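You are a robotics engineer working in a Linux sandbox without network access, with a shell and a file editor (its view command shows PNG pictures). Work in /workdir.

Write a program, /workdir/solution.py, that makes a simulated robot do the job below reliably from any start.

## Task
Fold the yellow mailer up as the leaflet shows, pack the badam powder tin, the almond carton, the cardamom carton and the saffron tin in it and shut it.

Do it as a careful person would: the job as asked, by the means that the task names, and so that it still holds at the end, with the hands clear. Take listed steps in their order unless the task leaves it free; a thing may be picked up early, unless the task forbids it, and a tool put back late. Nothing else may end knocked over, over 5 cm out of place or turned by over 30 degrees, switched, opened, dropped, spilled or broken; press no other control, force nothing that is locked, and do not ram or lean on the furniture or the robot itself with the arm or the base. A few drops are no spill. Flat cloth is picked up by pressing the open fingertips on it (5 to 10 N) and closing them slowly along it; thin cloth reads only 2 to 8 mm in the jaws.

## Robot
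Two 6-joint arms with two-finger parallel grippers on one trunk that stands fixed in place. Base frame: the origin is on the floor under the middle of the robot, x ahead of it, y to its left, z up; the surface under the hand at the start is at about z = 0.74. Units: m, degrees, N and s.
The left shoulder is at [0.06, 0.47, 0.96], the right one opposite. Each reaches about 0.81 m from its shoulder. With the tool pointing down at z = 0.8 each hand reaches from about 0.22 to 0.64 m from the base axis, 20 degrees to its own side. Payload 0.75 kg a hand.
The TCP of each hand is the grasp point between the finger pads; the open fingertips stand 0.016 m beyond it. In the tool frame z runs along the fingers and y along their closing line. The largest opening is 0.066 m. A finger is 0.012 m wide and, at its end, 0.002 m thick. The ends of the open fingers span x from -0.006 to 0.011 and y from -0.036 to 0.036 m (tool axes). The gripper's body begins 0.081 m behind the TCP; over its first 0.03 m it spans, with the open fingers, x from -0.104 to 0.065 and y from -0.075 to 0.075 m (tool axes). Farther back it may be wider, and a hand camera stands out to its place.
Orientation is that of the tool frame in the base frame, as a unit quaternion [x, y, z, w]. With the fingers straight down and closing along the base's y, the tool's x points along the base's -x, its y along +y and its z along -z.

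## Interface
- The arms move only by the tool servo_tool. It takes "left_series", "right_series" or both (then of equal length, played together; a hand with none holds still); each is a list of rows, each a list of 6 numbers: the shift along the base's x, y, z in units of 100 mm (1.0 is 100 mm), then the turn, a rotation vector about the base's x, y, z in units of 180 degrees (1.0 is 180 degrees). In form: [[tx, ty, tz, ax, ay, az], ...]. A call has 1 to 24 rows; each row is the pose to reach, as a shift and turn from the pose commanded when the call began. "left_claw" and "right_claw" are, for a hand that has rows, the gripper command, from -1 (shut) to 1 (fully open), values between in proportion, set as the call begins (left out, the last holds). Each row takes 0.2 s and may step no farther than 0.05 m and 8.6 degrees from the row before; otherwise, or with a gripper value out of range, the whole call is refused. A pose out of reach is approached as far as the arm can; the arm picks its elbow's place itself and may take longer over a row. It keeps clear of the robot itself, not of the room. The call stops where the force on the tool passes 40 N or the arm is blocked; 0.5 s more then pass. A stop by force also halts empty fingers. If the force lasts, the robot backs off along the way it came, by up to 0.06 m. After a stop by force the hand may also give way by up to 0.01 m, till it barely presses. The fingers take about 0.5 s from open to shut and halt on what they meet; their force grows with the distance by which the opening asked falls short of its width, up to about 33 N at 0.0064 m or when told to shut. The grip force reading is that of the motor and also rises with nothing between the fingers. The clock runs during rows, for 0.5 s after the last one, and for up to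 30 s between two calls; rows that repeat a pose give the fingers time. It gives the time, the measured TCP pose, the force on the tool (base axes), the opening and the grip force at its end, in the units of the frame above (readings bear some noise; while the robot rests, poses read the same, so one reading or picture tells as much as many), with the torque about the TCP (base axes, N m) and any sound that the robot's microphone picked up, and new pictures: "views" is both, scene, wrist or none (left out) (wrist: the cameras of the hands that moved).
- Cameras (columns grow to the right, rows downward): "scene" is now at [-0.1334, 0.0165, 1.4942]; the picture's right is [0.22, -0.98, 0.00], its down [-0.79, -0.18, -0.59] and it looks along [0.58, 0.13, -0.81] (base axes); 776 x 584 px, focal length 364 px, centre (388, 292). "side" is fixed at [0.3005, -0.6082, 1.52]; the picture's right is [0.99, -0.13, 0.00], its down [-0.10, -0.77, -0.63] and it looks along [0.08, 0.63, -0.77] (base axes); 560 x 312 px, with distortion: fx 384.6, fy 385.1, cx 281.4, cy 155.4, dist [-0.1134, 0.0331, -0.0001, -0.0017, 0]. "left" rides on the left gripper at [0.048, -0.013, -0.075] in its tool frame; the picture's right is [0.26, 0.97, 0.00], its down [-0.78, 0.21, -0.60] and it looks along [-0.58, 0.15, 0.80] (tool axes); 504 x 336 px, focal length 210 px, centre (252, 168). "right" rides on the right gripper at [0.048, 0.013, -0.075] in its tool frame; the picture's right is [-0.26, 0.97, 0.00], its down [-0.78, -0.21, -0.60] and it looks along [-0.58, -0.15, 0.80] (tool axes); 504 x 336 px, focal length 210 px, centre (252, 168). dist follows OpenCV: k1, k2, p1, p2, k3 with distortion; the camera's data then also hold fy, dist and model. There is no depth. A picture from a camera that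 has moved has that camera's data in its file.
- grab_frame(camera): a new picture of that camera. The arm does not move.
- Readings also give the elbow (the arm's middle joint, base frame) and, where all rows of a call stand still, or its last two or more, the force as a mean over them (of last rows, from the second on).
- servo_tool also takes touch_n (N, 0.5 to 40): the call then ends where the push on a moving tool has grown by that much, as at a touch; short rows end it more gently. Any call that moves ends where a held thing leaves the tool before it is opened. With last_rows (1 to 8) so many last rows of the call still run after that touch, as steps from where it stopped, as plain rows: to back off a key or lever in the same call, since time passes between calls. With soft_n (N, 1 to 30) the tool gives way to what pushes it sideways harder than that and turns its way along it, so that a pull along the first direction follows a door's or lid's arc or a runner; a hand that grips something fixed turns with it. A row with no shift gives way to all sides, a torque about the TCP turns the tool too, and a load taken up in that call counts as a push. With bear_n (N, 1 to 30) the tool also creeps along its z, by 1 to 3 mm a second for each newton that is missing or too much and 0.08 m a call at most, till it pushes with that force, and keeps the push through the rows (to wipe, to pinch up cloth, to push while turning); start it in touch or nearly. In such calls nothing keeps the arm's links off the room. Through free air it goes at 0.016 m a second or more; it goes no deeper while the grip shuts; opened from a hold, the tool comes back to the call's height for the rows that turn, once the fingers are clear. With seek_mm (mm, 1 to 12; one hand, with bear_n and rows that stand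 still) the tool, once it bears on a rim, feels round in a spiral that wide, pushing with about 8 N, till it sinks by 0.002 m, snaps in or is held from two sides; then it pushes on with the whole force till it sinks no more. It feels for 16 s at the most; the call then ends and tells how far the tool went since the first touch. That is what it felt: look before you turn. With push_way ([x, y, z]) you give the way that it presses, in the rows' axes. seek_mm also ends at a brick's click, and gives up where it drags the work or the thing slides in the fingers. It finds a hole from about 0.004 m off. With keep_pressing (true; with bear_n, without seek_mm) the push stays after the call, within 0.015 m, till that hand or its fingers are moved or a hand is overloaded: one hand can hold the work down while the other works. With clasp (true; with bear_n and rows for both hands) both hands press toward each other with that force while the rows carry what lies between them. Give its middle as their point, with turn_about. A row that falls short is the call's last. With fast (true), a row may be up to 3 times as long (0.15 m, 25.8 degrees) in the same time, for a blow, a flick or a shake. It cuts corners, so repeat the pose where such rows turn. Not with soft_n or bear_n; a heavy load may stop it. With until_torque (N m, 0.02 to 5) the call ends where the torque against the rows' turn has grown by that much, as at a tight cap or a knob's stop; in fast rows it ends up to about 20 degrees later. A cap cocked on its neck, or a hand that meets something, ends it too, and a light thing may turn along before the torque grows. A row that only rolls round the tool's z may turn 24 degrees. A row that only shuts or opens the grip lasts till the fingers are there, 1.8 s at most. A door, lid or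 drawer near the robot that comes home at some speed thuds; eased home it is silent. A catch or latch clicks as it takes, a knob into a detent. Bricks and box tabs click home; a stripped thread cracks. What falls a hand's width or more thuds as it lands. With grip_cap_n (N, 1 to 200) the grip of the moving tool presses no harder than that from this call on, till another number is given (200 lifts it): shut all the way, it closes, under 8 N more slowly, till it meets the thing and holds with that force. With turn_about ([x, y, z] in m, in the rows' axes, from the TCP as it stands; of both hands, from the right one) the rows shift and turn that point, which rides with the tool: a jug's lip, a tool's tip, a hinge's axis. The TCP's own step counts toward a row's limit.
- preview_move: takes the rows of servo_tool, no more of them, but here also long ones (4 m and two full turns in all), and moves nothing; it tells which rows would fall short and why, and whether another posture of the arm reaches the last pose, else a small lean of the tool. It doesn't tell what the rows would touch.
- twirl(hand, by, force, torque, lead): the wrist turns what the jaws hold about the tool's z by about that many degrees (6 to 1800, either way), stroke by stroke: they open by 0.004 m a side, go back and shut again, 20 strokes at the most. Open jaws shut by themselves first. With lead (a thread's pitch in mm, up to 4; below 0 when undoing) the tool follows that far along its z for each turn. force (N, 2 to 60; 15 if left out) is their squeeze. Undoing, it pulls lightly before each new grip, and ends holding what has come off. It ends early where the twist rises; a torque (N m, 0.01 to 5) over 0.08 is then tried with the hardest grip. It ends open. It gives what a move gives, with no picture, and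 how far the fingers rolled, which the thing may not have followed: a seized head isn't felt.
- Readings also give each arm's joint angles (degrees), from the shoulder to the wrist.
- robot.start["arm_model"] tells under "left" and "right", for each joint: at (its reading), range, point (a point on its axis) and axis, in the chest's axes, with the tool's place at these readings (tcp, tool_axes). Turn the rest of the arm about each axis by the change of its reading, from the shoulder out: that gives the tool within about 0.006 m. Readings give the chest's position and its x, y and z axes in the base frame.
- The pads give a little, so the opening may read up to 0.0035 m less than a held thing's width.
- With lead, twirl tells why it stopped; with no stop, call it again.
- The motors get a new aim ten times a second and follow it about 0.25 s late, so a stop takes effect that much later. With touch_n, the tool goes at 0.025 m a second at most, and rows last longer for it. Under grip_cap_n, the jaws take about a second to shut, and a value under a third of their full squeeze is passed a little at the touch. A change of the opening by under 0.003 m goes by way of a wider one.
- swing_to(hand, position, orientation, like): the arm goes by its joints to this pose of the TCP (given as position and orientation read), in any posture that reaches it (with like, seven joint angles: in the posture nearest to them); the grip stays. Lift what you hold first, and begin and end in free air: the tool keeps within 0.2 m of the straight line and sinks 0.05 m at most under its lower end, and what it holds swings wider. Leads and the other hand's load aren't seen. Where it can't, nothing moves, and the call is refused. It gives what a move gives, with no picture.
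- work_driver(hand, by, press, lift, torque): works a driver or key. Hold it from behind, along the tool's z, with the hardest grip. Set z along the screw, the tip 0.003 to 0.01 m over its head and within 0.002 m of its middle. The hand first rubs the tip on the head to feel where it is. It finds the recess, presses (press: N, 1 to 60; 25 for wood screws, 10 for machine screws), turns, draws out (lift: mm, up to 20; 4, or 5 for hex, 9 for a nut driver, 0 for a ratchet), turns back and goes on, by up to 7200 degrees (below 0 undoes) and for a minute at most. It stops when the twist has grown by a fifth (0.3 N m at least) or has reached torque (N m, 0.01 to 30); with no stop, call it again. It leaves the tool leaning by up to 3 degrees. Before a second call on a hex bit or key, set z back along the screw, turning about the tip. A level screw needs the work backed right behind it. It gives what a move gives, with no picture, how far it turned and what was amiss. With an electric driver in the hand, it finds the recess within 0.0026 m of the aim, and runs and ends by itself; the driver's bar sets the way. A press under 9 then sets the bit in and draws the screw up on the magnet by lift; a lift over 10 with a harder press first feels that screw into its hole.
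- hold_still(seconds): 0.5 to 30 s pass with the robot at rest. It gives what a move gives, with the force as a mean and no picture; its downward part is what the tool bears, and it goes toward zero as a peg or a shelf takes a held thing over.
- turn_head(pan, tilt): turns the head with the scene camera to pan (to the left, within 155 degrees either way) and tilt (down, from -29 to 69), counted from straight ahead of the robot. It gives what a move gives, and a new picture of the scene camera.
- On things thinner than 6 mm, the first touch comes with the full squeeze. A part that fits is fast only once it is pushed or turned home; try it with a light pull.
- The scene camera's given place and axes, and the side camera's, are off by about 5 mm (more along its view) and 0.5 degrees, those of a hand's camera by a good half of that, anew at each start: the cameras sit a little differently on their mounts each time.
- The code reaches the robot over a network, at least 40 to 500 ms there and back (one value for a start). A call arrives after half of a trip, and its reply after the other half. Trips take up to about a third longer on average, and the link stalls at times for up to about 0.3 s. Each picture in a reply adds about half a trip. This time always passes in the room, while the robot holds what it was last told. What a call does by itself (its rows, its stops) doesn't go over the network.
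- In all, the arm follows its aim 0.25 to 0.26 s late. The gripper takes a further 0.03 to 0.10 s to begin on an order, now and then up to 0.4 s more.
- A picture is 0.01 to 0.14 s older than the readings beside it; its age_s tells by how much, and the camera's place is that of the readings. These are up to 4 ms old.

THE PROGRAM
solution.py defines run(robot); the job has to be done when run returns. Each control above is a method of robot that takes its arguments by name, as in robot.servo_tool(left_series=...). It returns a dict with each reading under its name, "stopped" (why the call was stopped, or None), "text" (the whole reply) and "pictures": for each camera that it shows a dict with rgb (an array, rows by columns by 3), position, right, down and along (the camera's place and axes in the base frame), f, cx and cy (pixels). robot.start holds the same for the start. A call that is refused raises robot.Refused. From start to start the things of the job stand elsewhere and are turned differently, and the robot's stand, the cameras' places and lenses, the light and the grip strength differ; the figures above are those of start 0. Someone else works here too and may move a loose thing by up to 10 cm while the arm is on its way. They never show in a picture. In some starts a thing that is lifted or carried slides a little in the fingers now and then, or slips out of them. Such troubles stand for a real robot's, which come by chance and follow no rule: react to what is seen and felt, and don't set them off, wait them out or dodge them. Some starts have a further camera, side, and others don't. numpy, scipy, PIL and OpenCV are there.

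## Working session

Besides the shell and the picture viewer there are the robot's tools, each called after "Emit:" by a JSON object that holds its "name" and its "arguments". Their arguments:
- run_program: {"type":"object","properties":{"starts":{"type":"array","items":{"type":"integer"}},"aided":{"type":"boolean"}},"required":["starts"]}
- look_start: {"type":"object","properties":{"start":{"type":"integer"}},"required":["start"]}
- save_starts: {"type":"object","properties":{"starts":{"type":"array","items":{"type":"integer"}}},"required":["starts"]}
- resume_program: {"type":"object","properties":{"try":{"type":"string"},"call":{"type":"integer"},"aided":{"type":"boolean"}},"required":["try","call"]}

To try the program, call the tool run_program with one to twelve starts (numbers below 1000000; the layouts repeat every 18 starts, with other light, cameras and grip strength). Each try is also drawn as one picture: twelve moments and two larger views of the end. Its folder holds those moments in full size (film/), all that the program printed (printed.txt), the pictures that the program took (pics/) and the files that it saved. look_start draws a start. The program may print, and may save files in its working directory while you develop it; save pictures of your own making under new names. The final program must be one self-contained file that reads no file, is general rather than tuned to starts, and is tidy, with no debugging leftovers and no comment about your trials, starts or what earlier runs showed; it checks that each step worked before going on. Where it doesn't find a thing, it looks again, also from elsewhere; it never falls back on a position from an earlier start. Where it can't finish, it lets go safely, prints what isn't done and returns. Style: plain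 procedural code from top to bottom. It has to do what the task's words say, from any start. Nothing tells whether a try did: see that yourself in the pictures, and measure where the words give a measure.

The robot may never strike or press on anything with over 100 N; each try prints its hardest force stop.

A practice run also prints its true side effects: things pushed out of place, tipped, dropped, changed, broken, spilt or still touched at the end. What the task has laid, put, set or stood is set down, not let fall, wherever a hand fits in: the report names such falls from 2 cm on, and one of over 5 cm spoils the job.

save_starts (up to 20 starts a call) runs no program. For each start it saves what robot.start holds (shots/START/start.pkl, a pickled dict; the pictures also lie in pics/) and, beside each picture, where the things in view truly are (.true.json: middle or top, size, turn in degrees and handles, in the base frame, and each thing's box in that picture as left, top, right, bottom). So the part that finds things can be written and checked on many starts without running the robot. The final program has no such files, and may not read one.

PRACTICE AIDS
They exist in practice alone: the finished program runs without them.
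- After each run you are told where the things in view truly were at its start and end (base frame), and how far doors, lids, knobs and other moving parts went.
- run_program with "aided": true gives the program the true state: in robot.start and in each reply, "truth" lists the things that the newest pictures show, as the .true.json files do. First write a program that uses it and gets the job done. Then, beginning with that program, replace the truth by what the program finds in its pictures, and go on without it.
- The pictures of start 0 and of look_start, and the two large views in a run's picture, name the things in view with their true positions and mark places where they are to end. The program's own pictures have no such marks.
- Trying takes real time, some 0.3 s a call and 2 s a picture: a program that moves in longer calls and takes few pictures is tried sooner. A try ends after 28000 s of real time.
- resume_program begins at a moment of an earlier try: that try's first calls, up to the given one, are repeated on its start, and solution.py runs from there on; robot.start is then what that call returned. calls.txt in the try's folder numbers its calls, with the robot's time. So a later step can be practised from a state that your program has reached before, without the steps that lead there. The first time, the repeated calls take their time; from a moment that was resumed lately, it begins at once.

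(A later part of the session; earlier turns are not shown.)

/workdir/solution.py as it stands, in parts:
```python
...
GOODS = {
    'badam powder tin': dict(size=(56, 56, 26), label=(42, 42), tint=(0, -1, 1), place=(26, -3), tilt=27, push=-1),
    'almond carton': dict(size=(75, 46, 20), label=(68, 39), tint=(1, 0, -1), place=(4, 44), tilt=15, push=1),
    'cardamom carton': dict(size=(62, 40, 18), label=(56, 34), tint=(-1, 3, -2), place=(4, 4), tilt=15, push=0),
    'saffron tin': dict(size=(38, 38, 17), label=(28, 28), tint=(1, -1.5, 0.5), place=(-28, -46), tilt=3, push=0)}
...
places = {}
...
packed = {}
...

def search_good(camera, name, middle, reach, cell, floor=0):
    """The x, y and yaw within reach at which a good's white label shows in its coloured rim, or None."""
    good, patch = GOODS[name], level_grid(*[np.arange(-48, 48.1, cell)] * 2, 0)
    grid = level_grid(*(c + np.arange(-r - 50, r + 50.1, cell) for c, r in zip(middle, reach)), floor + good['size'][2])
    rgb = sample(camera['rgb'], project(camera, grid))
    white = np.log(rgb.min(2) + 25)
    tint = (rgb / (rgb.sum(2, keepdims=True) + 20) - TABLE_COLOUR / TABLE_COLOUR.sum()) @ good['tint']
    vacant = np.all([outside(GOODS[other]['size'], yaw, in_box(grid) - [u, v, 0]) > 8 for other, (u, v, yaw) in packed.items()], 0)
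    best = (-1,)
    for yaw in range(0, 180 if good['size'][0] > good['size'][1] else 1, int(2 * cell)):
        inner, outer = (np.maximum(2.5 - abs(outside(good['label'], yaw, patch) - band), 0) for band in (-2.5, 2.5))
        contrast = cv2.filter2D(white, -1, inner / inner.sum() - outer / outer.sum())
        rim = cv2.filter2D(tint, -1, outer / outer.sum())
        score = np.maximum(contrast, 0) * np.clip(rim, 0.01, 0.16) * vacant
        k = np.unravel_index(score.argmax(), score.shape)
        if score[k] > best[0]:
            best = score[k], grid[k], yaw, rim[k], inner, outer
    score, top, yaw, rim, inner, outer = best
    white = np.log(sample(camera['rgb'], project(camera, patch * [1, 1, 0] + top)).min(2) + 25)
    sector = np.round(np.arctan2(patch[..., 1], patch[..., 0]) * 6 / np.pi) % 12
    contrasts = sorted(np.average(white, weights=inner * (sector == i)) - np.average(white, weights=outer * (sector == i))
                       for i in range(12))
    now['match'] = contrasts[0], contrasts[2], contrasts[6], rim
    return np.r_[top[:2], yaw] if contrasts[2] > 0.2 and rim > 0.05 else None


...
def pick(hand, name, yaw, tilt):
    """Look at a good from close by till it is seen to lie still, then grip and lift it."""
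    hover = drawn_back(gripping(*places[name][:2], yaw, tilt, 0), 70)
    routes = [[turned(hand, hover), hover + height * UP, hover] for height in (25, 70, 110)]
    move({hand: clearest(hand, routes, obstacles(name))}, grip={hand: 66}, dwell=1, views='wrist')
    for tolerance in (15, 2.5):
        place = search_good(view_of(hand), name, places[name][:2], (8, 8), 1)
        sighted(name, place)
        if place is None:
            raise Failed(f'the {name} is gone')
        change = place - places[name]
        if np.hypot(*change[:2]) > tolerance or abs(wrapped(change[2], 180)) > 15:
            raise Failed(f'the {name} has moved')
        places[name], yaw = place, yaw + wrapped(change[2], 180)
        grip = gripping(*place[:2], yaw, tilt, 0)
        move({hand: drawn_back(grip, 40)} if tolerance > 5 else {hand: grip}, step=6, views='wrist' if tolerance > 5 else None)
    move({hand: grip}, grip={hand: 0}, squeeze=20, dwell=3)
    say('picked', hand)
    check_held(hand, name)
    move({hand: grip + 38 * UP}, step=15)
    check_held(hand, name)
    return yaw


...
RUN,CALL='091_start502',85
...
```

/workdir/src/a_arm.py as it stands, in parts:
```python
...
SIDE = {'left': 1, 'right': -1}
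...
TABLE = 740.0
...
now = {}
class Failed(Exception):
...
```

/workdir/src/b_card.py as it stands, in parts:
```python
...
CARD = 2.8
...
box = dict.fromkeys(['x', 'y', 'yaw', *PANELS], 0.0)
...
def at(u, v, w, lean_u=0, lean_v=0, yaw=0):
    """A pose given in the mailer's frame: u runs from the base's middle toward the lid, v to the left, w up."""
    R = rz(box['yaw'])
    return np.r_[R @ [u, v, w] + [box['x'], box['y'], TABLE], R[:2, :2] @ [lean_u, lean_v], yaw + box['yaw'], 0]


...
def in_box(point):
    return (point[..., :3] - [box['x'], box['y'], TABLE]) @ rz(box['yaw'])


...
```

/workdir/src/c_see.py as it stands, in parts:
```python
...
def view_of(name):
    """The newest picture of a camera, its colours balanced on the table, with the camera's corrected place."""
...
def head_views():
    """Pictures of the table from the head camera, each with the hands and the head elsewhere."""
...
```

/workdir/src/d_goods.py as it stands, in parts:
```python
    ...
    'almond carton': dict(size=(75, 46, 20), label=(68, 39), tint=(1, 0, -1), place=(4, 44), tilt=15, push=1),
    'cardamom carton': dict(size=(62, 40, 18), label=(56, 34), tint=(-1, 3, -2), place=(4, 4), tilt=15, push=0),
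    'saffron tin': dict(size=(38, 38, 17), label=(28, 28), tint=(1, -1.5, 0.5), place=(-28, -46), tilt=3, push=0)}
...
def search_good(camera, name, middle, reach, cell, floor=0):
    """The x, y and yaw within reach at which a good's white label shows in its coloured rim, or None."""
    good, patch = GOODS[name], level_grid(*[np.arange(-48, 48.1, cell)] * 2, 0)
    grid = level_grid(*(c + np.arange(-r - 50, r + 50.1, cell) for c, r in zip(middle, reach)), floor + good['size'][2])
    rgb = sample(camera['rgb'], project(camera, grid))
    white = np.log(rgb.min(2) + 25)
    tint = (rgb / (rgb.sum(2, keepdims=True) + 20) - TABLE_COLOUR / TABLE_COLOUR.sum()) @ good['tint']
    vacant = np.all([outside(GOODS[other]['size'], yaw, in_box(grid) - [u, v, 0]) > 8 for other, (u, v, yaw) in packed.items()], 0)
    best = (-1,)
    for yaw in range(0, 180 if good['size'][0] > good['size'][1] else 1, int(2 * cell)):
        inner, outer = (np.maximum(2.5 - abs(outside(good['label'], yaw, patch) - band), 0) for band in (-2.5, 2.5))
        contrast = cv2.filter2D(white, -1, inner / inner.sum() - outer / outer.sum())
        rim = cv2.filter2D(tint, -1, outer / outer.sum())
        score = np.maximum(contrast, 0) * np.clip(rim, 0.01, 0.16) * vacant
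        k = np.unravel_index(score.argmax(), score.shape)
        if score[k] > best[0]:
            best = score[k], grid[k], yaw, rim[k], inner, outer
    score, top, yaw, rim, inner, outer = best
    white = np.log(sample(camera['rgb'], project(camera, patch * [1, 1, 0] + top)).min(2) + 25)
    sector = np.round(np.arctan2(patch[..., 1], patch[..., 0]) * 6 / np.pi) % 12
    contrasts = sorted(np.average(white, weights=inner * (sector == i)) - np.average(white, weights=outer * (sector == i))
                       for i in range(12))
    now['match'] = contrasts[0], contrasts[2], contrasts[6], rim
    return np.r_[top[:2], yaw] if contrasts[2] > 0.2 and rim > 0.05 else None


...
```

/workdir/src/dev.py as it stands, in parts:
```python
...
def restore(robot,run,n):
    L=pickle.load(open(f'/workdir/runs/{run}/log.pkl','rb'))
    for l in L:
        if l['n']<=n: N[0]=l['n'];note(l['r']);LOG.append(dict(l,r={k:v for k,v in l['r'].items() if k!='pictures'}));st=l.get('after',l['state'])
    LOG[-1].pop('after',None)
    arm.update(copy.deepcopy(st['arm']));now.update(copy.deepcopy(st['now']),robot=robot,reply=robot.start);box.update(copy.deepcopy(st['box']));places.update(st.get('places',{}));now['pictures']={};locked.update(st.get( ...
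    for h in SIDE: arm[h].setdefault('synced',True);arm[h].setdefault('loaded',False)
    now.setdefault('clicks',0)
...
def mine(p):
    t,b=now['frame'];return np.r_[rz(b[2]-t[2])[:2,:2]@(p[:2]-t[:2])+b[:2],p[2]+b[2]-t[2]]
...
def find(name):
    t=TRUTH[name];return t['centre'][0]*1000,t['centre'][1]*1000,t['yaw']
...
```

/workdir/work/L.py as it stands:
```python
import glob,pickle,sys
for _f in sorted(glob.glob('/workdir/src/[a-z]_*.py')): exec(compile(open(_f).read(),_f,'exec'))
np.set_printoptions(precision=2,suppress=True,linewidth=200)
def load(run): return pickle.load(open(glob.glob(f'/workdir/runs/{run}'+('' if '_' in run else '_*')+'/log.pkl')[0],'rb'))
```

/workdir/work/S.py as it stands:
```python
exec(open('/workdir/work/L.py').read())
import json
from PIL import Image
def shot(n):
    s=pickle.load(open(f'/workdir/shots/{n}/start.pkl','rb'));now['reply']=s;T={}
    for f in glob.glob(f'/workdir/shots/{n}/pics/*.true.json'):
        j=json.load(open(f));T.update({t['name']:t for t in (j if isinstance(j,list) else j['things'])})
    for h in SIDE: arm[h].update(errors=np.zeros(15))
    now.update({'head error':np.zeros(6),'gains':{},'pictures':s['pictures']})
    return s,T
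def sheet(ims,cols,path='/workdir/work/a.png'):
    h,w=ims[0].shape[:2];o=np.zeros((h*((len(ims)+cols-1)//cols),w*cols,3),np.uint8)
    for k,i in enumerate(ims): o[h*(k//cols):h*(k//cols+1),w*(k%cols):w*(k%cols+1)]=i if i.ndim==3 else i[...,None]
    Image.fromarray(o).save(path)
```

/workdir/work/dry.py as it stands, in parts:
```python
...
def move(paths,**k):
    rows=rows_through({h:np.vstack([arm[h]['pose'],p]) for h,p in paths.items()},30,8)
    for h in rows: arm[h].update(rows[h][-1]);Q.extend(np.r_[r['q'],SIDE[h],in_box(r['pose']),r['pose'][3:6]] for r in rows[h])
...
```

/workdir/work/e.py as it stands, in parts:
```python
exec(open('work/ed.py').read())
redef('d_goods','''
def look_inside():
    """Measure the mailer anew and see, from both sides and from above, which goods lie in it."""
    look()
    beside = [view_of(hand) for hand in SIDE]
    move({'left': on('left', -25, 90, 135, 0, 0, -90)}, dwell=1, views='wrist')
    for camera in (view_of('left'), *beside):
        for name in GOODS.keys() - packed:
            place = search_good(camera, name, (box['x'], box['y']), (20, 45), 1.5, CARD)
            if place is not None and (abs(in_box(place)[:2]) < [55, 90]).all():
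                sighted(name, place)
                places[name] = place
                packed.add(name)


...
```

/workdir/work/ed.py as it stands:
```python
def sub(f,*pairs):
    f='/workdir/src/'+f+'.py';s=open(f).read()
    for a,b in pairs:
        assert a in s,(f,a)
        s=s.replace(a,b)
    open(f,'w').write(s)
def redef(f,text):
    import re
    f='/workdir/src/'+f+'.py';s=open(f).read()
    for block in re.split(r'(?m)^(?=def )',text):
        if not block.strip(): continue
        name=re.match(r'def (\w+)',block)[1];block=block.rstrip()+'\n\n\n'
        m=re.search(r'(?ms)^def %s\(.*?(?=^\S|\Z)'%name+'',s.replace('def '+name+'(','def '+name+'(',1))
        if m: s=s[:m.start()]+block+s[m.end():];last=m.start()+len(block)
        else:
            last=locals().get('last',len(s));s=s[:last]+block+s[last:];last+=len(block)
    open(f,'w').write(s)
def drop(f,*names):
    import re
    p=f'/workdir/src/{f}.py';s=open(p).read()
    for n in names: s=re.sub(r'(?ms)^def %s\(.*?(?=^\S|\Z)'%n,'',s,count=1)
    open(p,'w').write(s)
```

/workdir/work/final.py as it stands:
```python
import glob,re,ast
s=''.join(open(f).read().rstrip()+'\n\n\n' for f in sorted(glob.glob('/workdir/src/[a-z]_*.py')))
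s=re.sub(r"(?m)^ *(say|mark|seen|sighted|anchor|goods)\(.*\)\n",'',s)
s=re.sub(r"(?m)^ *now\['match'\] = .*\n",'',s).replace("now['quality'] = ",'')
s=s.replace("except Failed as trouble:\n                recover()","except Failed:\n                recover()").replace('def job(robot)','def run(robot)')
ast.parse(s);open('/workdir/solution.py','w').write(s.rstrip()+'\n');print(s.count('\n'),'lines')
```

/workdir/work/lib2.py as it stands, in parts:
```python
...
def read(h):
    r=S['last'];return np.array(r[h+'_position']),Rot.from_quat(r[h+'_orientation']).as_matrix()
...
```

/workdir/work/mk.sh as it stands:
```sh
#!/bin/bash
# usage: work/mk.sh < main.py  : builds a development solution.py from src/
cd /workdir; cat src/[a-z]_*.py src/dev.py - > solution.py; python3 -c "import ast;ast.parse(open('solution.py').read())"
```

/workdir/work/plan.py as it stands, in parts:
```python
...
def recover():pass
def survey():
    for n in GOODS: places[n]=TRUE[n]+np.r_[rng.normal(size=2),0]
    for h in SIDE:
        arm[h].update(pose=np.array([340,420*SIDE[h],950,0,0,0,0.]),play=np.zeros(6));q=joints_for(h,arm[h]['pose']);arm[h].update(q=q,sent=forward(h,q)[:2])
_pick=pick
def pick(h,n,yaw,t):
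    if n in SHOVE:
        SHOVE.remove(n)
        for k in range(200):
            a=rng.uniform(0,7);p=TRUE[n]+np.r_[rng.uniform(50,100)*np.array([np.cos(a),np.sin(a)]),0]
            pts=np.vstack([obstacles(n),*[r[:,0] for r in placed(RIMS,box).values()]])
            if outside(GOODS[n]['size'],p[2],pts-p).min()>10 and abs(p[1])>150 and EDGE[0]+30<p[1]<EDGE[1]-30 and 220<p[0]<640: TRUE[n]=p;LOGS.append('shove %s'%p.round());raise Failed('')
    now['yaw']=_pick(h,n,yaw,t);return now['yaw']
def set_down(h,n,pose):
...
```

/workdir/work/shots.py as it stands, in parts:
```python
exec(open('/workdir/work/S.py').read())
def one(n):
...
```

View /workdir/work/a.png

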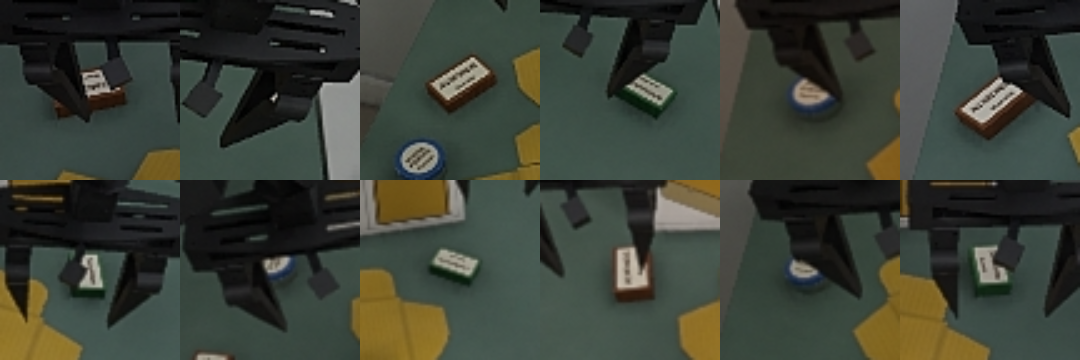

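```bash
cd /workdir && cat > work/t.py <<'E'
exec(open('/workdir/work/S.py').read())
src=open('/workdir/src/d_goods.py').read();exec(src.replace("now['match'] = ","now['top']=top,yaw,score;now['c']=contrasts;now['match'] = "))
s,T=shot(9028);c=view_of('scene');print(search_good(c,'cardamom carton',(430,-50),(200,430),2),now['top'],np.array(now['c']),T['cardamom carton']['centre'],T['cardamom carton']['yaw'])
print(search_good(c,'cardamom carton',np.array(T['cardamom carton']['centre'][:2])*1000,(0,0),2),now['top'],np.array(now['c']))
E
python3 work/t.py
```

```text
None (array([ 586., -302.,  758.]), 52, np.float64(0.08704920396517395)) [0.08 0.1  0.13 0.37 0.47 0.54 0.72 0.82 0.84 0.86 0.89 0.89] [0.579, -0.295, 0.749] 50.0
[ 587. -301.   44.] (array([ 587., -301.,  758.]), 44, np.float64(0.08862897152116103)) [-0.02  0.19  0.29  0.46  0.47  0.57  0.72  0.73  0.82  0.84  0.85  0.91]
```

```bash
cd /workdir && python3 - <<'E'
exec(open('work/ed.py').read())
sub('d_goods',('''def search_good(camera, name, middle, reach, cell, floor=0):
    """The x, y and yaw within reach at which a good's white label shows in its coloured rim, or None."""''',
'''def search_good(camera, name, middle, reach, cell, others, floor=0):
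    """The x, y and yaw within reach and off the other goods' places at which a good's label shows in its coloured rim, or None."""'''),
("in_box(grid) - [u, v, 0]) > 8 for other, (u, v, yaw) in packed.items()], 0)","grid - [x, y, 0]) > 8 for other, (x, y, yaw) in others.items()], 0)"),
("places[name][:2], (8, 8), 1)","places[name][:2], (8, 8), 1, {})"),
("(20, 45), 1.5, CARD)","(20, 45), 1.5, packed_places(), CARD)"))
redef('d_goods','''def survey():
    """Find the goods that are not packed yet."""
    found = packed_places()
    for camera, middle, reach in search_areas():
        for name in GOODS:
            place = None if name in found else search_good(camera, name, middle, reach, 2, found)
            if place is not None:
                found[name] = place
        places.update(found)
        if len(found) == len(GOODS):
            return
    raise Failed(f'the {min(GOODS.keys() - found)} was not found')
''')
sub('d_goods',("def survey():",'''def packed_places():
    return {name: np.r_[at(u, v, 0)[:2], yaw + box['yaw']] for name, (u, v, yaw) in packed.items()}


def search_areas():
    """Pictures with the part of the table to search in each: all of it from the head, then its two ends from the hands."""
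    for camera in head_views():
        yield camera, (430, -50), (200, 430)
    close_ups = []
    for x, y in ((300, 430), (440, 430), (570, 430), (570, 320), (440, 320), (300, 320)):
        move({hand: [x, s * y, TABLE + 150, 0, 0, -90 * s, 0] for hand, s in SIDE.items()}, dwell=1, views='wrist')
        close_ups += [(view_of(hand), (x, s * (y - 70)), (50, 80)) for hand, s in SIDE.items()]
    yield from close_ups


def survey():'''))
E
sed -i 's/(200,430),2)/(200,430),2,{})/' work/shots.py
ls -d runs/089*; grep "MARK" runs/089_start4*/out.txt | grep "not in the mailer" | head -12
cat > work/m2.py <<'E'
def main(robot):
    restore(robot,RUN,CALL)
    found={}
    for i,(camera,middle,reach) in enumerate(search_areas()):
        o=[]
        for name in GOODS:
            p=search_good(camera,name,middle,reach,2,{})
            if p is not None: o.append('%s %s c%.2f t%.2f'%(name[:3],(p-mine(np.array(find(name))))[:2].round(),now['match'][1],now['match'][3]))
        print(i,camera['name'],middle,*o)
    print({n[:3]:np.round(find(n)) for n in GOODS})
E
```

```text
runs/089_start501
runs/089_start502
runs/089_start504
runs/089_start505
runs/089_start506
runs/089_start509grep: runs/089_start4*/out.txt: No such file or directory
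```

```bash
cd /workdir && grep -m1 "not in the mailer" runs/089_start50[29]/out.txt; N=$(grep -m1 "not in the mailer" runs/089_start502/out.txt | awk '{print $2}'); (echo "RUN,CALL='089_start502',$N"; cat work/m2.py) | work/mk.sh
```

```text
runs/089_start502/out.txt:MARK 282 the badam powder tin is not in the mailer
runs/089_start509/out.txt:MARK 308 the badam powder tin is not in the mailer
```

Emit:
{"name": "resume_program", "arguments": {"try": "089_start502", "call": 282, "aided": true}}

```text
start 502: the program ran to its end; ended at 892 s after 16 calls; force stops 0; side effects: none; picture: runs/099_start502/film.png
truly, at the start (base frame, m): yellow mailer middle [0.331, 0.026, 0.741], turned -68.0 degrees; badam powder tin middle [0.35, 0.29, 0.753], turned 107.0 degrees; yellow mailer inside top [0.335, 0.028, 0.743], turned -68.0 degrees; almond carton middle [0.537, 0.329, 0.75], turned -40.0 degrees; cardamom carton middle [0.512, -0.318, 0.749], turned -51.0 degrees; saffron tin middle [0.263, -0.301, 0.748], turned 75.0 degrees; yellow mailer left back ear middle [0.37, 0.188, 0.741], turned to 0.0 degrees (shut 90.0, open 0.0); yellow mailer left lid wing middle [0.467, 0.212, 0.741], turned to 0.0 degrees (shut 90.0, open 0.0); yellow mailer left outer wall middle [0.278, 0.156, 0.741], turned to 0.0 degrees (shut 90.0, open 0.0); yellow mailer left wall top middle [0.265, 0.189, 0.741], turned to 0.0 degrees (shut 90.0, open 0.0); yellow mailer back wall middle [0.422, 0.063, 0.741], turned to -0.0 degrees (shut 90.0, open 0.0); yellow mailer left inner wall middle [0.252, 0.22, 0.741], turned to 0.0 degrees (shut 90.0, open 0.0); yellow mailer lid middle [0.511, 0.099, 0.741], turned to -0.0 degrees (shut 90.0, open 0.0);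 yellow mailer right front ear middle [0.292, -0.135, 0.741], turned to -0.0 degrees (shut 90.0, open 0.0); yellow mailer right outer wall middle [0.383, -0.103, 0.741], turned to 0.0 degrees (shut 90.0, open 0.0); yellow mailer right wall top middle [0.396, -0.136, 0.741], turned to 0.0 degrees (shut 90.0, open 0.0)
truly, at the end (base frame, m): yellow mailer middle [0.441, 0.004, 0.742], turned -89.0 degrees; badam powder tin middle [0.35, 0.29, 0.753], turned 107.0 degrees; yellow mailer inside top [0.445, 0.004, 0.743], turned -89.0 degrees; almond carton middle [0.537, 0.329, 0.75], turned -40.0 degrees; cardamom carton middle [0.512, -0.318, 0.749], turned -51.0 degrees; saffron tin middle [0.263, -0.301, 0.748], turned 75.0 degrees; yellow mailer left front ear middle [0.403, 0.108, 0.772], turned to 89.6 degrees (shut 90.0, open 0.0); yellow mailer left wall top middle [0.44, 0.109, 0.804], turned to 93.5 degrees (shut 90.0, open 0.0); yellow mailer right front ear middle [0.406, -0.102, 0.772], turned to 89.6 degrees (shut 90.0, open 0.0); yellow mailer right wall top middle [0.443, -0.101, 0.804], turned to 94.9 degrees (shut 90.0, open 0.0); yellow mailer left outer wall middle [0.44, 0.112, 0.773], turned to 89.6 degrees (shut 90.0, open 0.0); yellow mailer left inner wall middle [0.44, 0.105, 0.773], turned to 85.9 degrees (shut 90.0, open 0.0); yellow mailer right outer wall middle [0.443, -0.105, 0.773], turned to 89.6 degrees (shut 90.0, open 0.0); yellow mailer left lid wing middle [0.51, 0.125, 0.871], turned to 0.1 degrees (shut 90.0, open 0.0); yellow mailer right inner wall middle [0.443, -0.098, 0.773], turned to 84.7 degrees (shut 90.0, open 0.0); yellow mailer right lid wing middle [0.514, -0.116, 0.871], turned to -0.9 degrees (shut 90.0, open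 0.0)
truly, parts that move: yellow mailer left back ear turns from 90 (shut) to 0 (open) degrees: 0 at the start, -19.7 to 132.1 on the way, 89.6 at the end; yellow mailer left lid wing turns from 90 (shut) to 0 (open) degrees: 0 at the start, 0 to 0.1 on the way, 0.1 at the end; yellow mailer left outer wall turns from 90 (shut) to 0 (open) degrees: 0 at the start, -2.8 to 93.8 on the way, 89.6 at the end; yellow mailer left wall top turns from 90 (shut) to 0 (open) degrees: 0 at the start, -0.9 to 99.4 on the way, 93.5 at the end; yellow mailer back wall turns from 90 (shut) to 0 (open) degrees: -0 at the start, -0 to 100.8 on the way, 87.3 at the end; yellow mailer left inner wall turns from 90 (shut) to 0 (open) degrees: 0 at the start, -0.3 to 109.6 on the way, 85.9 at the end; yellow mailer lid turns from 90 (shut) to 0 (open) degrees: -0 at the start, -0.7 to 3.7 on the way, 1.7 at the end; yellow mailer right front ear turns from 90 (shut) to 0 (open) degrees: -0 at the start, -27.9 to 141.2 on the way, 89.6 at the end
```

```bash
cd /workdir && cat runs/097_start502/out.txt | cut -c1-200
```

```text
cat: runs/097_start502/out.txt: No such file or directory
```

```bash
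cd /workdir && cat runs/099_start502/out.txt | cut -c1-200
```

```text
0 scene (430, -50) bad [-1. -1.] c0.54 t0.14 alm [-2. -3.] c0.61 t0.20 car [-3.  2.] c0.67 t0.16 saf [-0.  1.] c0.65 t0.22
1 scene (430, -50) bad [-3. -1.] c0.65 t0.13 alm [-6. -1.] c0.59 t0.18 car [-7.  4.] c0.59 t0.18 saf [-2.  3.] c0.55 t0.22
2 scene (430, -50) bad [ 3. -1.] c0.73 t0.14 alm [ 2. -3.] c0.62 t0.19 car [-1. -0.] c0.53 t0.17 saf [ 2. -1.] c0.64 t0.20
3 scene (430, -50) bad [ 1. -1.] c0.70 t0.13 alm [-2. -3.] c0.61 t0.20 car [-3.  2.] c0.69 t0.16 saf [-0.  1.] c0.61 t0.20
4 left (300, 360)
5 right (300, -360) saf [-0.  1.] c0.83 t0.34
6 left (440, 360) bad [ 1. -1.] c0.25 t0.10
7 right (440, -360) car [-1. -0.] c0.64 t0.24
8 left (570, 360) alm [2. 1.] c0.44 t0.16
9 right (570, -360) car [-1. -0.] c0.82 t0.17
10 left (570, 250) alm [-0. -1.] c0.76 t0.24
11 right (570, -250) car [ 1. -0.] c0.78 t0.22
12 left (440, 250) bad [1. 1.] c0.64 t0.14 alm [-0. -1.] c0.59 t0.17
13 right (440, -250) car [-1. -0.] c0.79 t0.28
14 left (300, 250) bad [-1.  1.] c0.81 t0.20
15 right (300, -250) saf [-0.  1.] c1.05 t0.42
{'bad': array([350., 290., 107.]), 'alm': array([537., 329., -40.]), 'car': array([ 512., -318.,  -51.]), 'saf': array([ 263., -301.,   75.])}
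```

```bash
cd /workdir && python3 work/final.py && python3 -c "import solution" && grep -n "say(\|truth\|open(\|pickle\|restore" solution.py; awk 'length>140' solution.py | wc -l; rm -rf old/src_100; cp -r src old/src_100; cp solution.py old/solution_100.py; timeout 500 python3 work/dry.py 2>&1 | tail -3 | cut -c1-200
```

```text
1451 lines
0
look [60. 15. 53. 84. 71.] 0 [] [  1. -13. 190. 139.  -0. -11. -90.]
lid [ 43. 111.  16.  91. 157.] 0 [] [  1.  41. 122. 149.  28. -24. -37.]
lid2 [ 45. 114.  20.  91. 157.] 0 [] [  -1.  -42. -190.  136.   32.    7.   15.]
```

Emit:
{"name": "run_program", "arguments": {"starts": [602,611,702,703,704,705,706,707,708,709,715,720]}}

```text
start 602: the program ran to its end; ended at 1259 s after 450 calls; force stops 0; side effects: none; picture: runs/100_start602/film.png
truly, at the start (base frame, m): yellow mailer middle [0.35, 0.03, 0.741], turned -64.0 degrees; badam powder tin middle [0.306, 0.319, 0.753], turned -25.0 degrees; yellow mailer inside top [0.353, 0.032, 0.743], turned -64.0 degrees; almond carton middle [0.435, 0.316, 0.75], turned -34.0 degrees; cardamom carton middle [0.294, -0.233, 0.749], turned 90.0 degrees; saffron tin middle [0.635, -0.344, 0.748], turned -105.0 degrees; yellow mailer left outer wall middle [0.289, 0.156, 0.741], turned to 0.0 degrees (shut 90.0, open 0.0); yellow mailer left wall top middle [0.274, 0.187, 0.741], turned to 0.0 degrees (shut 90.0, open 0.0); yellow mailer left back ear middle [0.378, 0.193, 0.741], turned to 0.0 degrees (shut 90.0, open 0.0); yellow mailer left inner wall middle [0.259, 0.218, 0.741], turned to 0.0 degrees (shut 90.0, open 0.0); yellow mailer left front ear middle [0.204, 0.109, 0.741], turned to -0.0 degrees (shut 90.0, open 0.0); yellow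 mailer back wall middle [0.438, 0.073, 0.741], turned to -0.0 degrees (shut 90.0, open 0.0); yellow mailer front wall middle [0.262, -0.013, 0.741], turned to 0.0 degrees (shut 90.0, open 0.0); yellow mailer right front ear middle [0.321, -0.134, 0.741], turned to -0.0 degrees (shut 90.0, open 0.0); yellow mailer left lid wing middle [0.474, 0.224, 0.741], turned to 0.0 degrees (shut 90.0, open 0.0); yellow mailer right outer wall middle [0.411, -0.096, 0.741], turned to 0.0 degrees (shut 90.0, open 0.0)
truly, at the end (base frame, m): yellow mailer middle [0.433, 0.008, 0.741], turned -91.0 degrees; badam powder tin middle [0.458, -0.046, 0.756], turned -81.0 degrees; almond carton middle [0.437, 0.069, 0.753], turned -7.0 degrees; cardamom carton middle [0.433, 0.012, 0.752], turned 178.0 degrees; saffron tin middle [0.401, -0.038, 0.751], turned -45.0 degrees; yellow mailer right wall top middle [0.432, -0.097, 0.804], turned to 94.1 degrees (shut 90.0, open 0.0); yellow mailer left wall top middle [0.434, 0.114, 0.804], turned to 92.7 degrees (shut 90.0, open 0.0); yellow mailer right outer wall middle [0.432, -0.1, 0.773], turned to 89.6 degrees (shut 90.0, open 0.0); yellow mailer left outer wall middle [0.434, 0.117, 0.773], turned to 89.6 degrees (shut 90.0, open 0.0); yellow mailer right front ear middle [0.394, -0.096, 0.773], turned to 89.6 degrees (shut 90.0, open 0.0); yellow mailer right lid wing middle [0.432, -0.089, 0.779], turned to 88.6 degrees (shut 90.0, open 0.0); yellow mailer left lid wing middle [0.433, 0.106, 0.779], turned to 88.3 degrees (shut 90.0, open 0.0); yellow mailer left front ear middle [0.396, 0.114, 0.773], turned to 89.6 degrees (shut 90.0, open 0.0); yellow mailer right inner wall middle [0.432, -0.093, 0.773], turned to 85.6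 degrees (shut 90.0, open 0.0); yellow mailer left inner wall middle [0.434, 0.11, 0.773], turned to 87.3 degrees (shut 90.0, open 0.0); yellow mailer left back ear middle [0.47, 0.113, 0.771], turned to 89.6 degrees (shut 90.0, open 0.0)
truly, parts that move: yellow mailer left outer wall turns from 90 (shut) to 0 (open) degrees: 0 at the start, -8.9 to 93.4 on the way, 89.6 at the end; yellow mailer left wall top turns from 90 (shut) to 0 (open) degrees: 0 at the start, -0.9 to 99.3 on the way, 92.7 at the end; yellow mailer left back ear turns from 90 (shut) to 0 (open) degrees: 0 at the start, -20.6 to 132.7 on the way, 89.6 at the end; yellow mailer left inner wall turns from 90 (shut) to 0 (open) degrees: 0 at the start, 0 to 112.6 on the way, 87.3 at the end; yellow mailer left front ear turns from 90 (shut) to 0 (open) degrees: -0 at the start, -29 to 139.3 on the way, 89.6 at the end; yellow mailer back wall turns from 90 (shut) to 0 (open) degrees: -0 at the start, -0 to 101 on the way, 85.9 at the end; yellow mailer front wall turns from 90 (shut) to 0 (open) degrees: 0 at the start, 0 to 147.2 on the way, 87.2 at the end; yellow mailer right front ear turns from 90 (shut) to 0 (open) degrees: -0 at the start, -28.6 to 140.2 on the way, 89.6 at the end
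The mailer is folded, packed and shut.

start 611: the program ran to its end; ended at 1199 s after 406 calls; force stops 0; side effects: none; picture: runs/100_start611/film.png
truly, at the start (base frame, m): yellow mailer middle [0.321, -0.003, 0.741], turned -98.0 degrees; badam powder tin middle [0.38, 0.342, 0.753], turned 95.0 degrees; yellow mailer inside top [0.325, -0.004, 0.743], turned -98.0 degrees; almond carton middle [0.575, 0.343, 0.75], turned 0.0 degrees; cardamom carton middle [0.383, -0.333, 0.749], turned 102.0 degrees; saffron tin middle [0.276, -0.314, 0.748], turned -88.0 degrees; yellow mailer left outer wall middle [0.341, 0.135, 0.741], turned to 0.0 degrees (shut 90.0, open 0.0); yellow mailer left wall top middle [0.346, 0.17, 0.741], turned to 0.0 degrees (shut 90.0, open 0.0); yellow mailer left inner wall middle [0.351, 0.204, 0.741], turned to 0.0 degrees (shut 90.0, open 0.0); yellow mailer left front ear middle [0.245, 0.144, 0.741], turned to -0.0 degrees (shut 90.0, open 0.0); yellow mailer left back ear middle [0.436, 0.116, 0.741], turned to 0.0 degrees (shut 90.0, open 0.0); yellow mailer right outer wall middle [0.301, -0.142, 0.741], turned to 0.0 degrees (shut 90.0, open 0.0); yellow mailer right wall top middle [0.296, -0.176, 0.741], turned to 0.0 degrees (shut 90.0, open 0.0); yellow mailer right back ear middle [0.397, -0.151, 0.741], turned to 0.0 degrees (shut 90.0, open 0.0); yellow mailer right inner wall middle [0.291, -0.21, 0.741], turned to 0.0 degrees (shut 90.0, open 0.0); yellow mailer right front ear middle [0.206, -0.123, 0.741], turned to -0.0 degrees (shut 90.0, open 0.0)
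truly, at the end (base frame, m): yellow mailer middle [0.445, -0.003, 0.741], turned -90.0 degrees; badam powder tin middle [0.476, -0.054, 0.756], turned 41.0 degrees; yellow mailer inside top [0.449, -0.003, 0.743], turned -90.0 degrees; almond carton middle [0.446, 0.057, 0.753], turned -5.0 degrees; cardamom carton middle [0.447, 0.001, 0.752], turned 180.0 degrees; saffron tin middle [0.414, -0.049, 0.751], turned 3.0 degrees; yellow mailer left wall top middle [0.444, 0.103, 0.804], turned to 93.4 degrees (shut 90.0, open 0.0); yellow mailer right wall top middle [0.446, -0.108, 0.804], turned to 93.6 degrees (shut 90.0, open 0.0); yellow mailer left outer wall middle [0.444, 0.106, 0.773], turned to 89.6 degrees (shut 90.0, open 0.0); yellow mailer right outer wall middle [0.446, -0.111, 0.773], turned to 89.6 degrees (shut 90.0, open 0.0); yellow mailer left lid wing middle [0.444, 0.095, 0.779], turned to 88.9 degrees (shut 90.0, open 0.0); yellow mailer left front ear middle [0.406, 0.102, 0.773], turned to 89.6 degrees (shut 90.0, open 0.0); yellow mailer left inner wall middle [0.444, 0.099, 0.773], turned to 86.0 degrees (shut 90.0, open 0.0); yellow mailer right lid wing middle [0.445, -0.1, 0.779], turned to 88.6 degrees (shut 90.0, open 0.0); yellow mailer right front ear middle [0.408, -0.108, 0.773], turned to 89.6 degrees (shut 90.0, open 0.0); yellow mailer right inner wall middle [0.446, -0.104, 0.773], turned to 86.1 degrees (shut 90.0, open 0.0)
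truly, parts that move: yellow mailer left outer wall turns from 90 (shut) to 0 (open) degrees: 0 at the start, -9.2 to 93.2 on the way, 89.6 at the end; yellow mailer left wall top turns from 90 (shut) to 0 (open) degrees: 0 at the start, -0.7 to 99.3 on the way, 93.4 at the end; yellow mailer left inner wall turns from 90 (shut) to 0 (open) degrees: 0 at the start, 0 to 108.4 on the way, 86 at the end; yellow mailer left front ear turns from 90 (shut) to 0 (open) degrees: -0 at the start, -27.6 to 138.2 on the way, 89.6 at the end; yellow mailer left back ear turns from 90 (shut) to 0 (open) degrees: 0 at the start, -21.3 to 131.7 on the way, 89.5 at the end; yellow mailer right outer wall turns from 90 (shut) to 0 (open) degrees: 0 at the start, -1.7 to 90.4 on the way, 89.6 at the end; yellow mailer right wall top turns from 90 (shut) to 0 (open) degrees: 0 at the start, 0 to 99.5 on the way, 93.6 at the end; yellow mailer right back ear turns from 90 (shut) to 0 (open) degrees: 0 at the start, -8.4 to 131.7 on the way, 89.6 at the end
The mailer is folded, packed and shut.

start 702: the program ran to its end; ended at 1360 s after 451 calls; force stops 0; side effects: none; picture: runs/100_start702/film.png
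truly, at the start (base frame, m): yellow mailer middle [0.304, -0.055, 0.741], turned -75.0 degrees; badam powder tin middle [0.492, 0.294, 0.753], turned -32.0 degrees; yellow mailer inside top [0.308, -0.054, 0.743], turned -75.0 degrees; almond carton middle [0.391, 0.218, 0.75], turned -17.0 degrees; cardamom carton middle [0.569, -0.259, 0.749], turned -138.0 degrees; saffron tin middle [0.49, -0.243, 0.748], turned 14.0 degrees; yellow mailer right back ear middle [0.431, -0.161, 0.741], turned to 0.0 degrees (shut 90.0, open 0.0); yellow mailer right outer wall middle [0.339, -0.19, 0.741], turned to 0.0 degrees (shut 90.0, open 0.0); yellow mailer right wall top middle [0.348, -0.224, 0.741], turned to 0.0 degrees (shut 90.0, open 0.0); yellow mailer right inner wall middle [0.356, -0.257, 0.741], turned to 0.0 degrees (shut 90.0, open 0.0); yellow mailer back wall middle [0.399, -0.03, 0.741], turned to -0.0 degrees (shut 90.0, open 0.0); yellow mailer right lid wing middle [0.524, -0.122, 0.741], turned to 0.0 degrees (shut 90.0, open 0.0); yellow mailer right front ear middle [0.244, -0.209, 0.741], turned to -0.0 degrees (shut 90.0, open 0.0); yellow mailer left back ear middle [0.364, 0.1, 0.741], turned to 0.0 degrees (shut 90.0, open 0.0); yellow mailer lid middle [0.492, -0.006, 0.741], turned to -0.0 degrees (shut 90.0, open 0.0); yellow mailer left outer wall middle [0.269, 0.081, 0.741], turned to 0.0 degrees (shut 90.0, open 0.0)
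truly, at the end (base frame, m): yellow mailer middle [0.43, -0.001, 0.741], turned -91.0 degrees; badam powder tin middle [0.459, -0.053, 0.756], turned -69.0 degrees; yellow mailer inside top [0.434, -0.001, 0.743], turned -91.0 degrees; almond carton middle [0.434, 0.06, 0.753], turned 173.0 degrees; cardamom carton middle [0.429, 0.006, 0.752], turned 180.0 degrees; saffron tin middle [0.395, -0.047, 0.751], turned 76.0 degrees; yellow mailer right wall top middle [0.429, -0.106, 0.804], turned to 93.8 degrees (shut 90.0, open 0.0); yellow mailer left wall top middle [0.431, 0.105, 0.805], turned to 90.3 degrees (shut 90.0, open 0.0); yellow mailer right outer wall middle [0.429, -0.109, 0.773], turned to 89.6 degrees (shut 90.0, open 0.0); yellow mailer left outer wall middle [0.431, 0.108, 0.773], turned to 89.6 degrees (shut 90.0, open 0.0); yellow mailer right lid wing middle [0.43, -0.098, 0.779], turned to 88.0 degrees (shut 90.0, open 0.0); yellow mailer right inner wall middle [0.429, -0.102, 0.773], turned to 86.5 degrees (shut 90.0, open 0.0); yellow mailer right front ear middle [0.392, -0.105, 0.772], turned to 89.6 degrees (shut 90.0, open 0.0); yellow mailer left lid wing middle [0.432, 0.097, 0.779], turned to 88.7 degrees (shut 90.0, open 0.0); yellow mailer left inner wall middle [0.431, 0.101, 0.773], turned to 89.4 degrees (shut 90.0, open 0.0); yellow mailer left front ear middle [0.394, 0.105, 0.772], turned to 89.6 degrees (shut 90.0, open 0.0)
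truly, parts that move: yellow mailer right back ear turns from 90 (shut) to 0 (open) degrees: 0 at the start, -7.4 to 133.3 on the way, 89.6 at the end; yellow mailer right outer wall turns from 90 (shut) to 0 (open) degrees: 0 at the start, -3.5 to 90.4 on the way, 89.6 at the end; yellow mailer right wall top turns from 90 (shut) to 0 (open) degrees: 0 at the start, -1 to 99.5 on the way, 93.8 at the end; yellow mailer right inner wall turns from 90 (shut) to 0 (open) degrees: 0 at the start, -0.5 to 110.2 on the way, 86.5 at the end; yellow mailer back wall turns from 90 (shut) to 0 (open) degrees: -0 at the start, -0 to 100.6 on the way, 85.4 at the end; yellow mailer right lid wing turns from 90 (shut) to 0 (open) degrees: 0 at the start, -4.6 to 91.3 on the way, 88 at the end; yellow mailer right front ear turns from 90 (shut) to 0 (open) degrees: -0 at the start, -31.2 to 140.6 on the way, 89.6 at the end; yellow mailer left back ear turns from 90 (shut) to 0 (open) degrees: 0 at the start, -18.1 to 131.5 on the way, 89.5 at the end
The mailer is folded, packed and shut.

start 703: the program ran to its end; ended at 1350 s after 446 calls; force stops 0; side effects: none; picture: runs/100_start703/film.png
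truly, at the start (base frame, m): yellow mailer middle [0.33, -0.029, 0.741], turned -90.0 degrees; badam powder tin middle [0.447, 0.238, 0.753], turned -17.0 degrees; yellow mailer inside top [0.334, -0.029, 0.743], turned -90.0 degrees; almond carton middle [0.295, 0.334, 0.75], turned -36.0 degrees; cardamom carton middle [0.445, -0.321, 0.749], turned 63.0 degrees; saffron tin middle [0.508, -0.227, 0.748], turned -90.0 degrees; yellow mailer left wall top middle [0.331, 0.146, 0.741], turned to 0.0 degrees (shut 90.0, open 0.0); yellow mailer left outer wall middle [0.331, 0.111, 0.741], turned to 0.0 degrees (shut 90.0, open 0.0); yellow mailer left inner wall middle [0.331, 0.18, 0.741], turned to 0.0 degrees (shut 90.0, open 0.0); yellow mailer left front ear middle [0.234, 0.106, 0.741], turned to -0.0 degrees (shut 90.0, open 0.0); yellow mailer left back ear middle [0.428, 0.105, 0.741], turned to 0.0 degrees (shut 90.0, open 0.0); yellow mailer right outer wall middle [0.33, -0.169, 0.741], turned to 0.0 degrees (shut 90.0, open 0.0); yellow mailer front wall middle [0.233, -0.029, 0.741], turned to 0.0 degrees (shut 90.0, open 0.0); yellow mailer right wall top middle [0.33, -0.204, 0.741], turned to 0.0 degrees (shut 90.0, open 0.0); yellow mailer back wall middle [0.429, -0.029, 0.741], turned to -0.0 degrees (shut 90.0, open 0.0); yellow mailer right front ear middle [0.233, -0.164, 0.741], turned to -0.0 degrees (shut 90.0, open 0.0)
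truly, at the end (base frame, m): yellow mailer middle [0.434, 0.005, 0.741], turned -89.0 degrees; badam powder tin middle [0.463, -0.049, 0.756], turned -45.0 degrees; yellow mailer inside top [0.438, 0.005, 0.743], turned -89.0 degrees; almond carton middle [0.438, 0.065, 0.753], turned 174.0 degrees; cardamom carton middle [0.437, 0.01, 0.752], turned -1.0 degrees; saffron tin middle [0.405, -0.042, 0.751], turned -44.0 degrees; yellow mailer left wall top middle [0.432, 0.11, 0.804], turned to 92.1 degrees (shut 90.0, open 0.0); yellow mailer right wall top middle [0.436, -0.101, 0.804], turned to 94.1 degrees (shut 90.0, open 0.0); yellow mailer left outer wall middle [0.432, 0.113, 0.773], turned to 89.6 degrees (shut 90.0, open 0.0); yellow mailer right outer wall middle [0.436, -0.104, 0.773], turned to 89.6 degrees (shut 90.0, open 0.0); yellow mailer left lid wing middle [0.433, 0.102, 0.779], turned to 88.5 degrees (shut 90.0, open 0.0); yellow mailer left inner wall middle [0.432, 0.106, 0.773], turned to 87.7 degrees (shut 90.0, open 0.0); yellow mailer left front ear middle [0.395, 0.109, 0.773], turned to 89.6 degrees (shut 90.0, open 0.0); yellow mailer right lid wing middle [0.436, -0.093, 0.779], turned to 88.7 degrees (shut 90.0, open 0.0); yellow mailer right front ear middle [0.399, -0.101, 0.773], turned to 89.6 degrees (shut 90.0, open 0.0); yellow mailer right inner wall middle [0.436, -0.097, 0.773], turned to 85.5 degrees (shut 90.0, open 0.0)
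truly, parts that move: yellow mailer left wall top turns from 90 (shut) to 0 (open) degrees: 0 at the start, -0.7 to 99.2 on the way, 92.1 at the end; yellow mailer left outer wall turns from 90 (shut) to 0 (open) degrees: 0 at the start, -9 to 93.7 on the way, 89.6 at the end; yellow mailer left inner wall turns from 90 (shut) to 0 (open) degrees: 0 at the start, 0 to 110 on the way, 87.7 at the end; yellow mailer left front ear turns from 90 (shut) to 0 (open) degrees: -0 at the start, -27.1 to 141.7 on the way, 89.6 at the end; yellow mailer left back ear turns from 90 (shut) to 0 (open) degrees: 0 at the start, -17 to 132.4 on the way, 89.5 at the end; yellow mailer right outer wall turns from 90 (shut) to 0 (open) degrees: 0 at the start, -2 to 90.4 on the way, 89.6 at the end; yellow mailer front wall turns from 90 (shut) to 0 (open) degrees: 0 at the start, 0 to 146 on the way, 88 at the end; yellow mailer right wall top turns from 90 (shut) to 0 (open) degrees: 0 at the start, 0 to 99.4 on the way, 94.1 at the end
The mailer is folded, packed and shut.

start 704: the program ran to its end; ended at 1342 s after 485 calls; force stops 0; side effects: none; picture: runs/100_start704/film.png
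truly, at the start (base frame, m): yellow mailer middle [0.313, 0.024, 0.741], turned -116.0 degrees; badam powder tin middle [0.323, 0.341, 0.753], turned 56.0 degrees; yellow mailer inside top [0.316, 0.023, 0.743], turned -116.0 degrees; almond carton middle [0.505, 0.246, 0.75], turned -76.0 degrees; cardamom carton middle [0.485, -0.278, 0.749], turned -93.0 degrees; saffron tin middle [0.407, -0.273, 0.748], turned -165.0 degrees; yellow mailer right back ear middle [0.341, -0.139, 0.741], turned to 0.0 degrees (shut 90.0, open 0.0); yellow mailer right outer wall middle [0.252, -0.102, 0.741], turned to 0.0 degrees (shut 90.0, open 0.0); yellow mailer back wall middle [0.401, -0.019, 0.741], turned to -0.0 degrees (shut 90.0, open 0.0); yellow mailer right wall top middle [0.237, -0.133, 0.741], turned to 0.0 degrees (shut 90.0, open 0.0); yellow mailer right lid wing middle [0.437, -0.17, 0.741], turned to 0.0 degrees (shut 90.0, open 0.0); yellow mailer right inner wall middle [0.222, -0.164, 0.741], turned to 0.0 degrees (shut 90.0, open 0.0); yellow mailer lid middle [0.488, -0.061, 0.741], turned to -0.0 degrees (shut 90.0, open 0.0); yellow mailer right front ear middle [0.167, -0.055, 0.741], turned to -0.0 degrees (shut 90.0, open 0.0); yellow mailer left front ear middle [0.285, 0.188, 0.741], turned to -0.0 degrees (shut 90.0, open 0.0); yellow mailer front wall middle [0.225, 0.067, 0.741], turned to 0.0 degrees (shut 90.0, open 0.0)
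truly, at the end (base frame, m): yellow mailer middle [0.446, 0.001, 0.741], turned -90.0 degrees; badam powder tin middle [0.477, -0.052, 0.756], turned 3.0 degrees; yellow mailer inside top [0.45, 0.001, 0.743], turned -90.0 degrees; almond carton middle [0.448, 0.059, 0.753], turned -4.0 degrees; cardamom carton middle [0.449, 0.004, 0.752], turned 180.0 degrees; saffron tin middle [0.414, -0.047, 0.751], turned -105.0 degrees; yellow mailer left wall top middle [0.446, 0.106, 0.804], turned to 92.6 degrees (shut 90.0, open 0.0); yellow mailer right wall top middle [0.446, -0.104, 0.804], turned to 93.8 degrees (shut 90.0, open 0.0); yellow mailer left outer wall middle [0.446, 0.109, 0.773], turned to 89.6 degrees (shut 90.0, open 0.0); yellow mailer right outer wall middle [0.446, -0.108, 0.773], turned to 89.6 degrees (shut 90.0, open 0.0); yellow mailer left lid wing middle [0.445, 0.098, 0.779], turned to 88.5 degrees (shut 90.0, open 0.0); yellow mailer right front ear middle [0.408, -0.104, 0.773], turned to 89.6 degrees (shut 90.0, open 0.0); yellow mailer left inner wall middle [0.446, 0.102, 0.773], turned to 87.2 degrees (shut 90.0, open 0.0); yellow mailer left front ear middle [0.408, 0.106, 0.773], turned to 89.6 degrees (shut 90.0, open 0.0); yellow mailer right lid wing middle [0.445, -0.097, 0.779], turned to 88.6 degrees (shut 90.0, open 0.0); yellow mailer right inner wall middle [0.446, -0.101, 0.773], turned to 86.0 degrees (shut 90.0, open 0.0)
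truly, parts that move: yellow mailer right back ear turns from 90 (shut) to 0 (open) degrees: 0 at the start, -6.4 to 132.7 on the way, 89.6 at the end; yellow mailer right outer wall turns from 90 (shut) to 0 (open) degrees: 0 at the start, -3.4 to 90.4 on the way, 89.6 at the end; yellow mailer back wall turns from 90 (shut) to 0 (open) degrees: -0 at the start, -0 to 101.3 on the way, 86.2 at the end; yellow mailer right wall top turns from 90 (shut) to 0 (open) degrees: 0 at the start, -0.6 to 99.5 on the way, 93.8 at the end; yellow mailer right lid wing turns from 90 (shut) to 0 (open) degrees: 0 at the start, -4 to 92.6 on the way, 88.6 at the end; yellow mailer right inner wall turns from 90 (shut) to 0 (open) degrees: 0 at the start, -0.2 to 109.9 on the way, 86 at the end; yellow mailer lid turns from 90 (shut) to 0 (open) degrees: -0 at the start, -0.7 to 90.9 on the way, 90.9 at the end; yellow mailer right front ear turns from 90 (shut) to 0 (open) degrees: -0 at the start, -28.7 to 138.9 on the way, 89.6 at the end
The mailer is folded, packed and shut.

start 705: the program ran to its end; ended at 1259 s after 425 calls; force stops 0; side effects: none; picture: runs/100_start705/film.png
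truly, at the start (base frame, m): yellow mailer middle [0.315, 0.049, 0.741], turned -107.0 degrees; badam powder tin middle [0.235, 0.298, 0.753], turned 162.0 degrees; yellow mailer inside top [0.319, 0.048, 0.743], turned -107.0 degrees; almond carton middle [0.549, 0.252, 0.75], turned 108.0 degrees; cardamom carton middle [0.603, -0.176, 0.749], turned -177.0 degrees; saffron tin middle [0.359, -0.282, 0.748], turned 137.0 degrees; yellow mailer right outer wall middle [0.273, -0.084, 0.741], turned to 0.0 degrees (shut 90.0, open 0.0); yellow mailer right wall top middle [0.263, -0.117, 0.741], turned to 0.0 degrees (shut 90.0, open 0.0); yellow mailer left outer wall middle [0.357, 0.183, 0.741], turned to 0.0 degrees (shut 90.0, open 0.0); yellow mailer right inner wall middle [0.253, -0.15, 0.741], turned to 0.0 degrees (shut 90.0, open 0.0); yellow mailer left front ear middle [0.264, 0.207, 0.741], turned to -0.0 degrees (shut 90.0, open 0.0); yellow mailer right back ear middle [0.367, -0.108, 0.741], turned to 0.0 degrees (shut 90.0, open 0.0); yellow mailer left wall top middle [0.368, 0.216, 0.741], turned to 0.0 degrees (shut 90.0, open 0.0); yellow mailer right front ear middle [0.183, -0.05, 0.741], turned to -0.0 degrees (shut 90.0, open 0.0); yellow mailer left inner wall middle [0.378, 0.249, 0.741], turned to 0.0 degrees (shut 90.0, open 0.0); yellow mailer front wall middle [0.222, 0.079, 0.741], turned to 0.0 degrees (shut 90.0, open 0.0)
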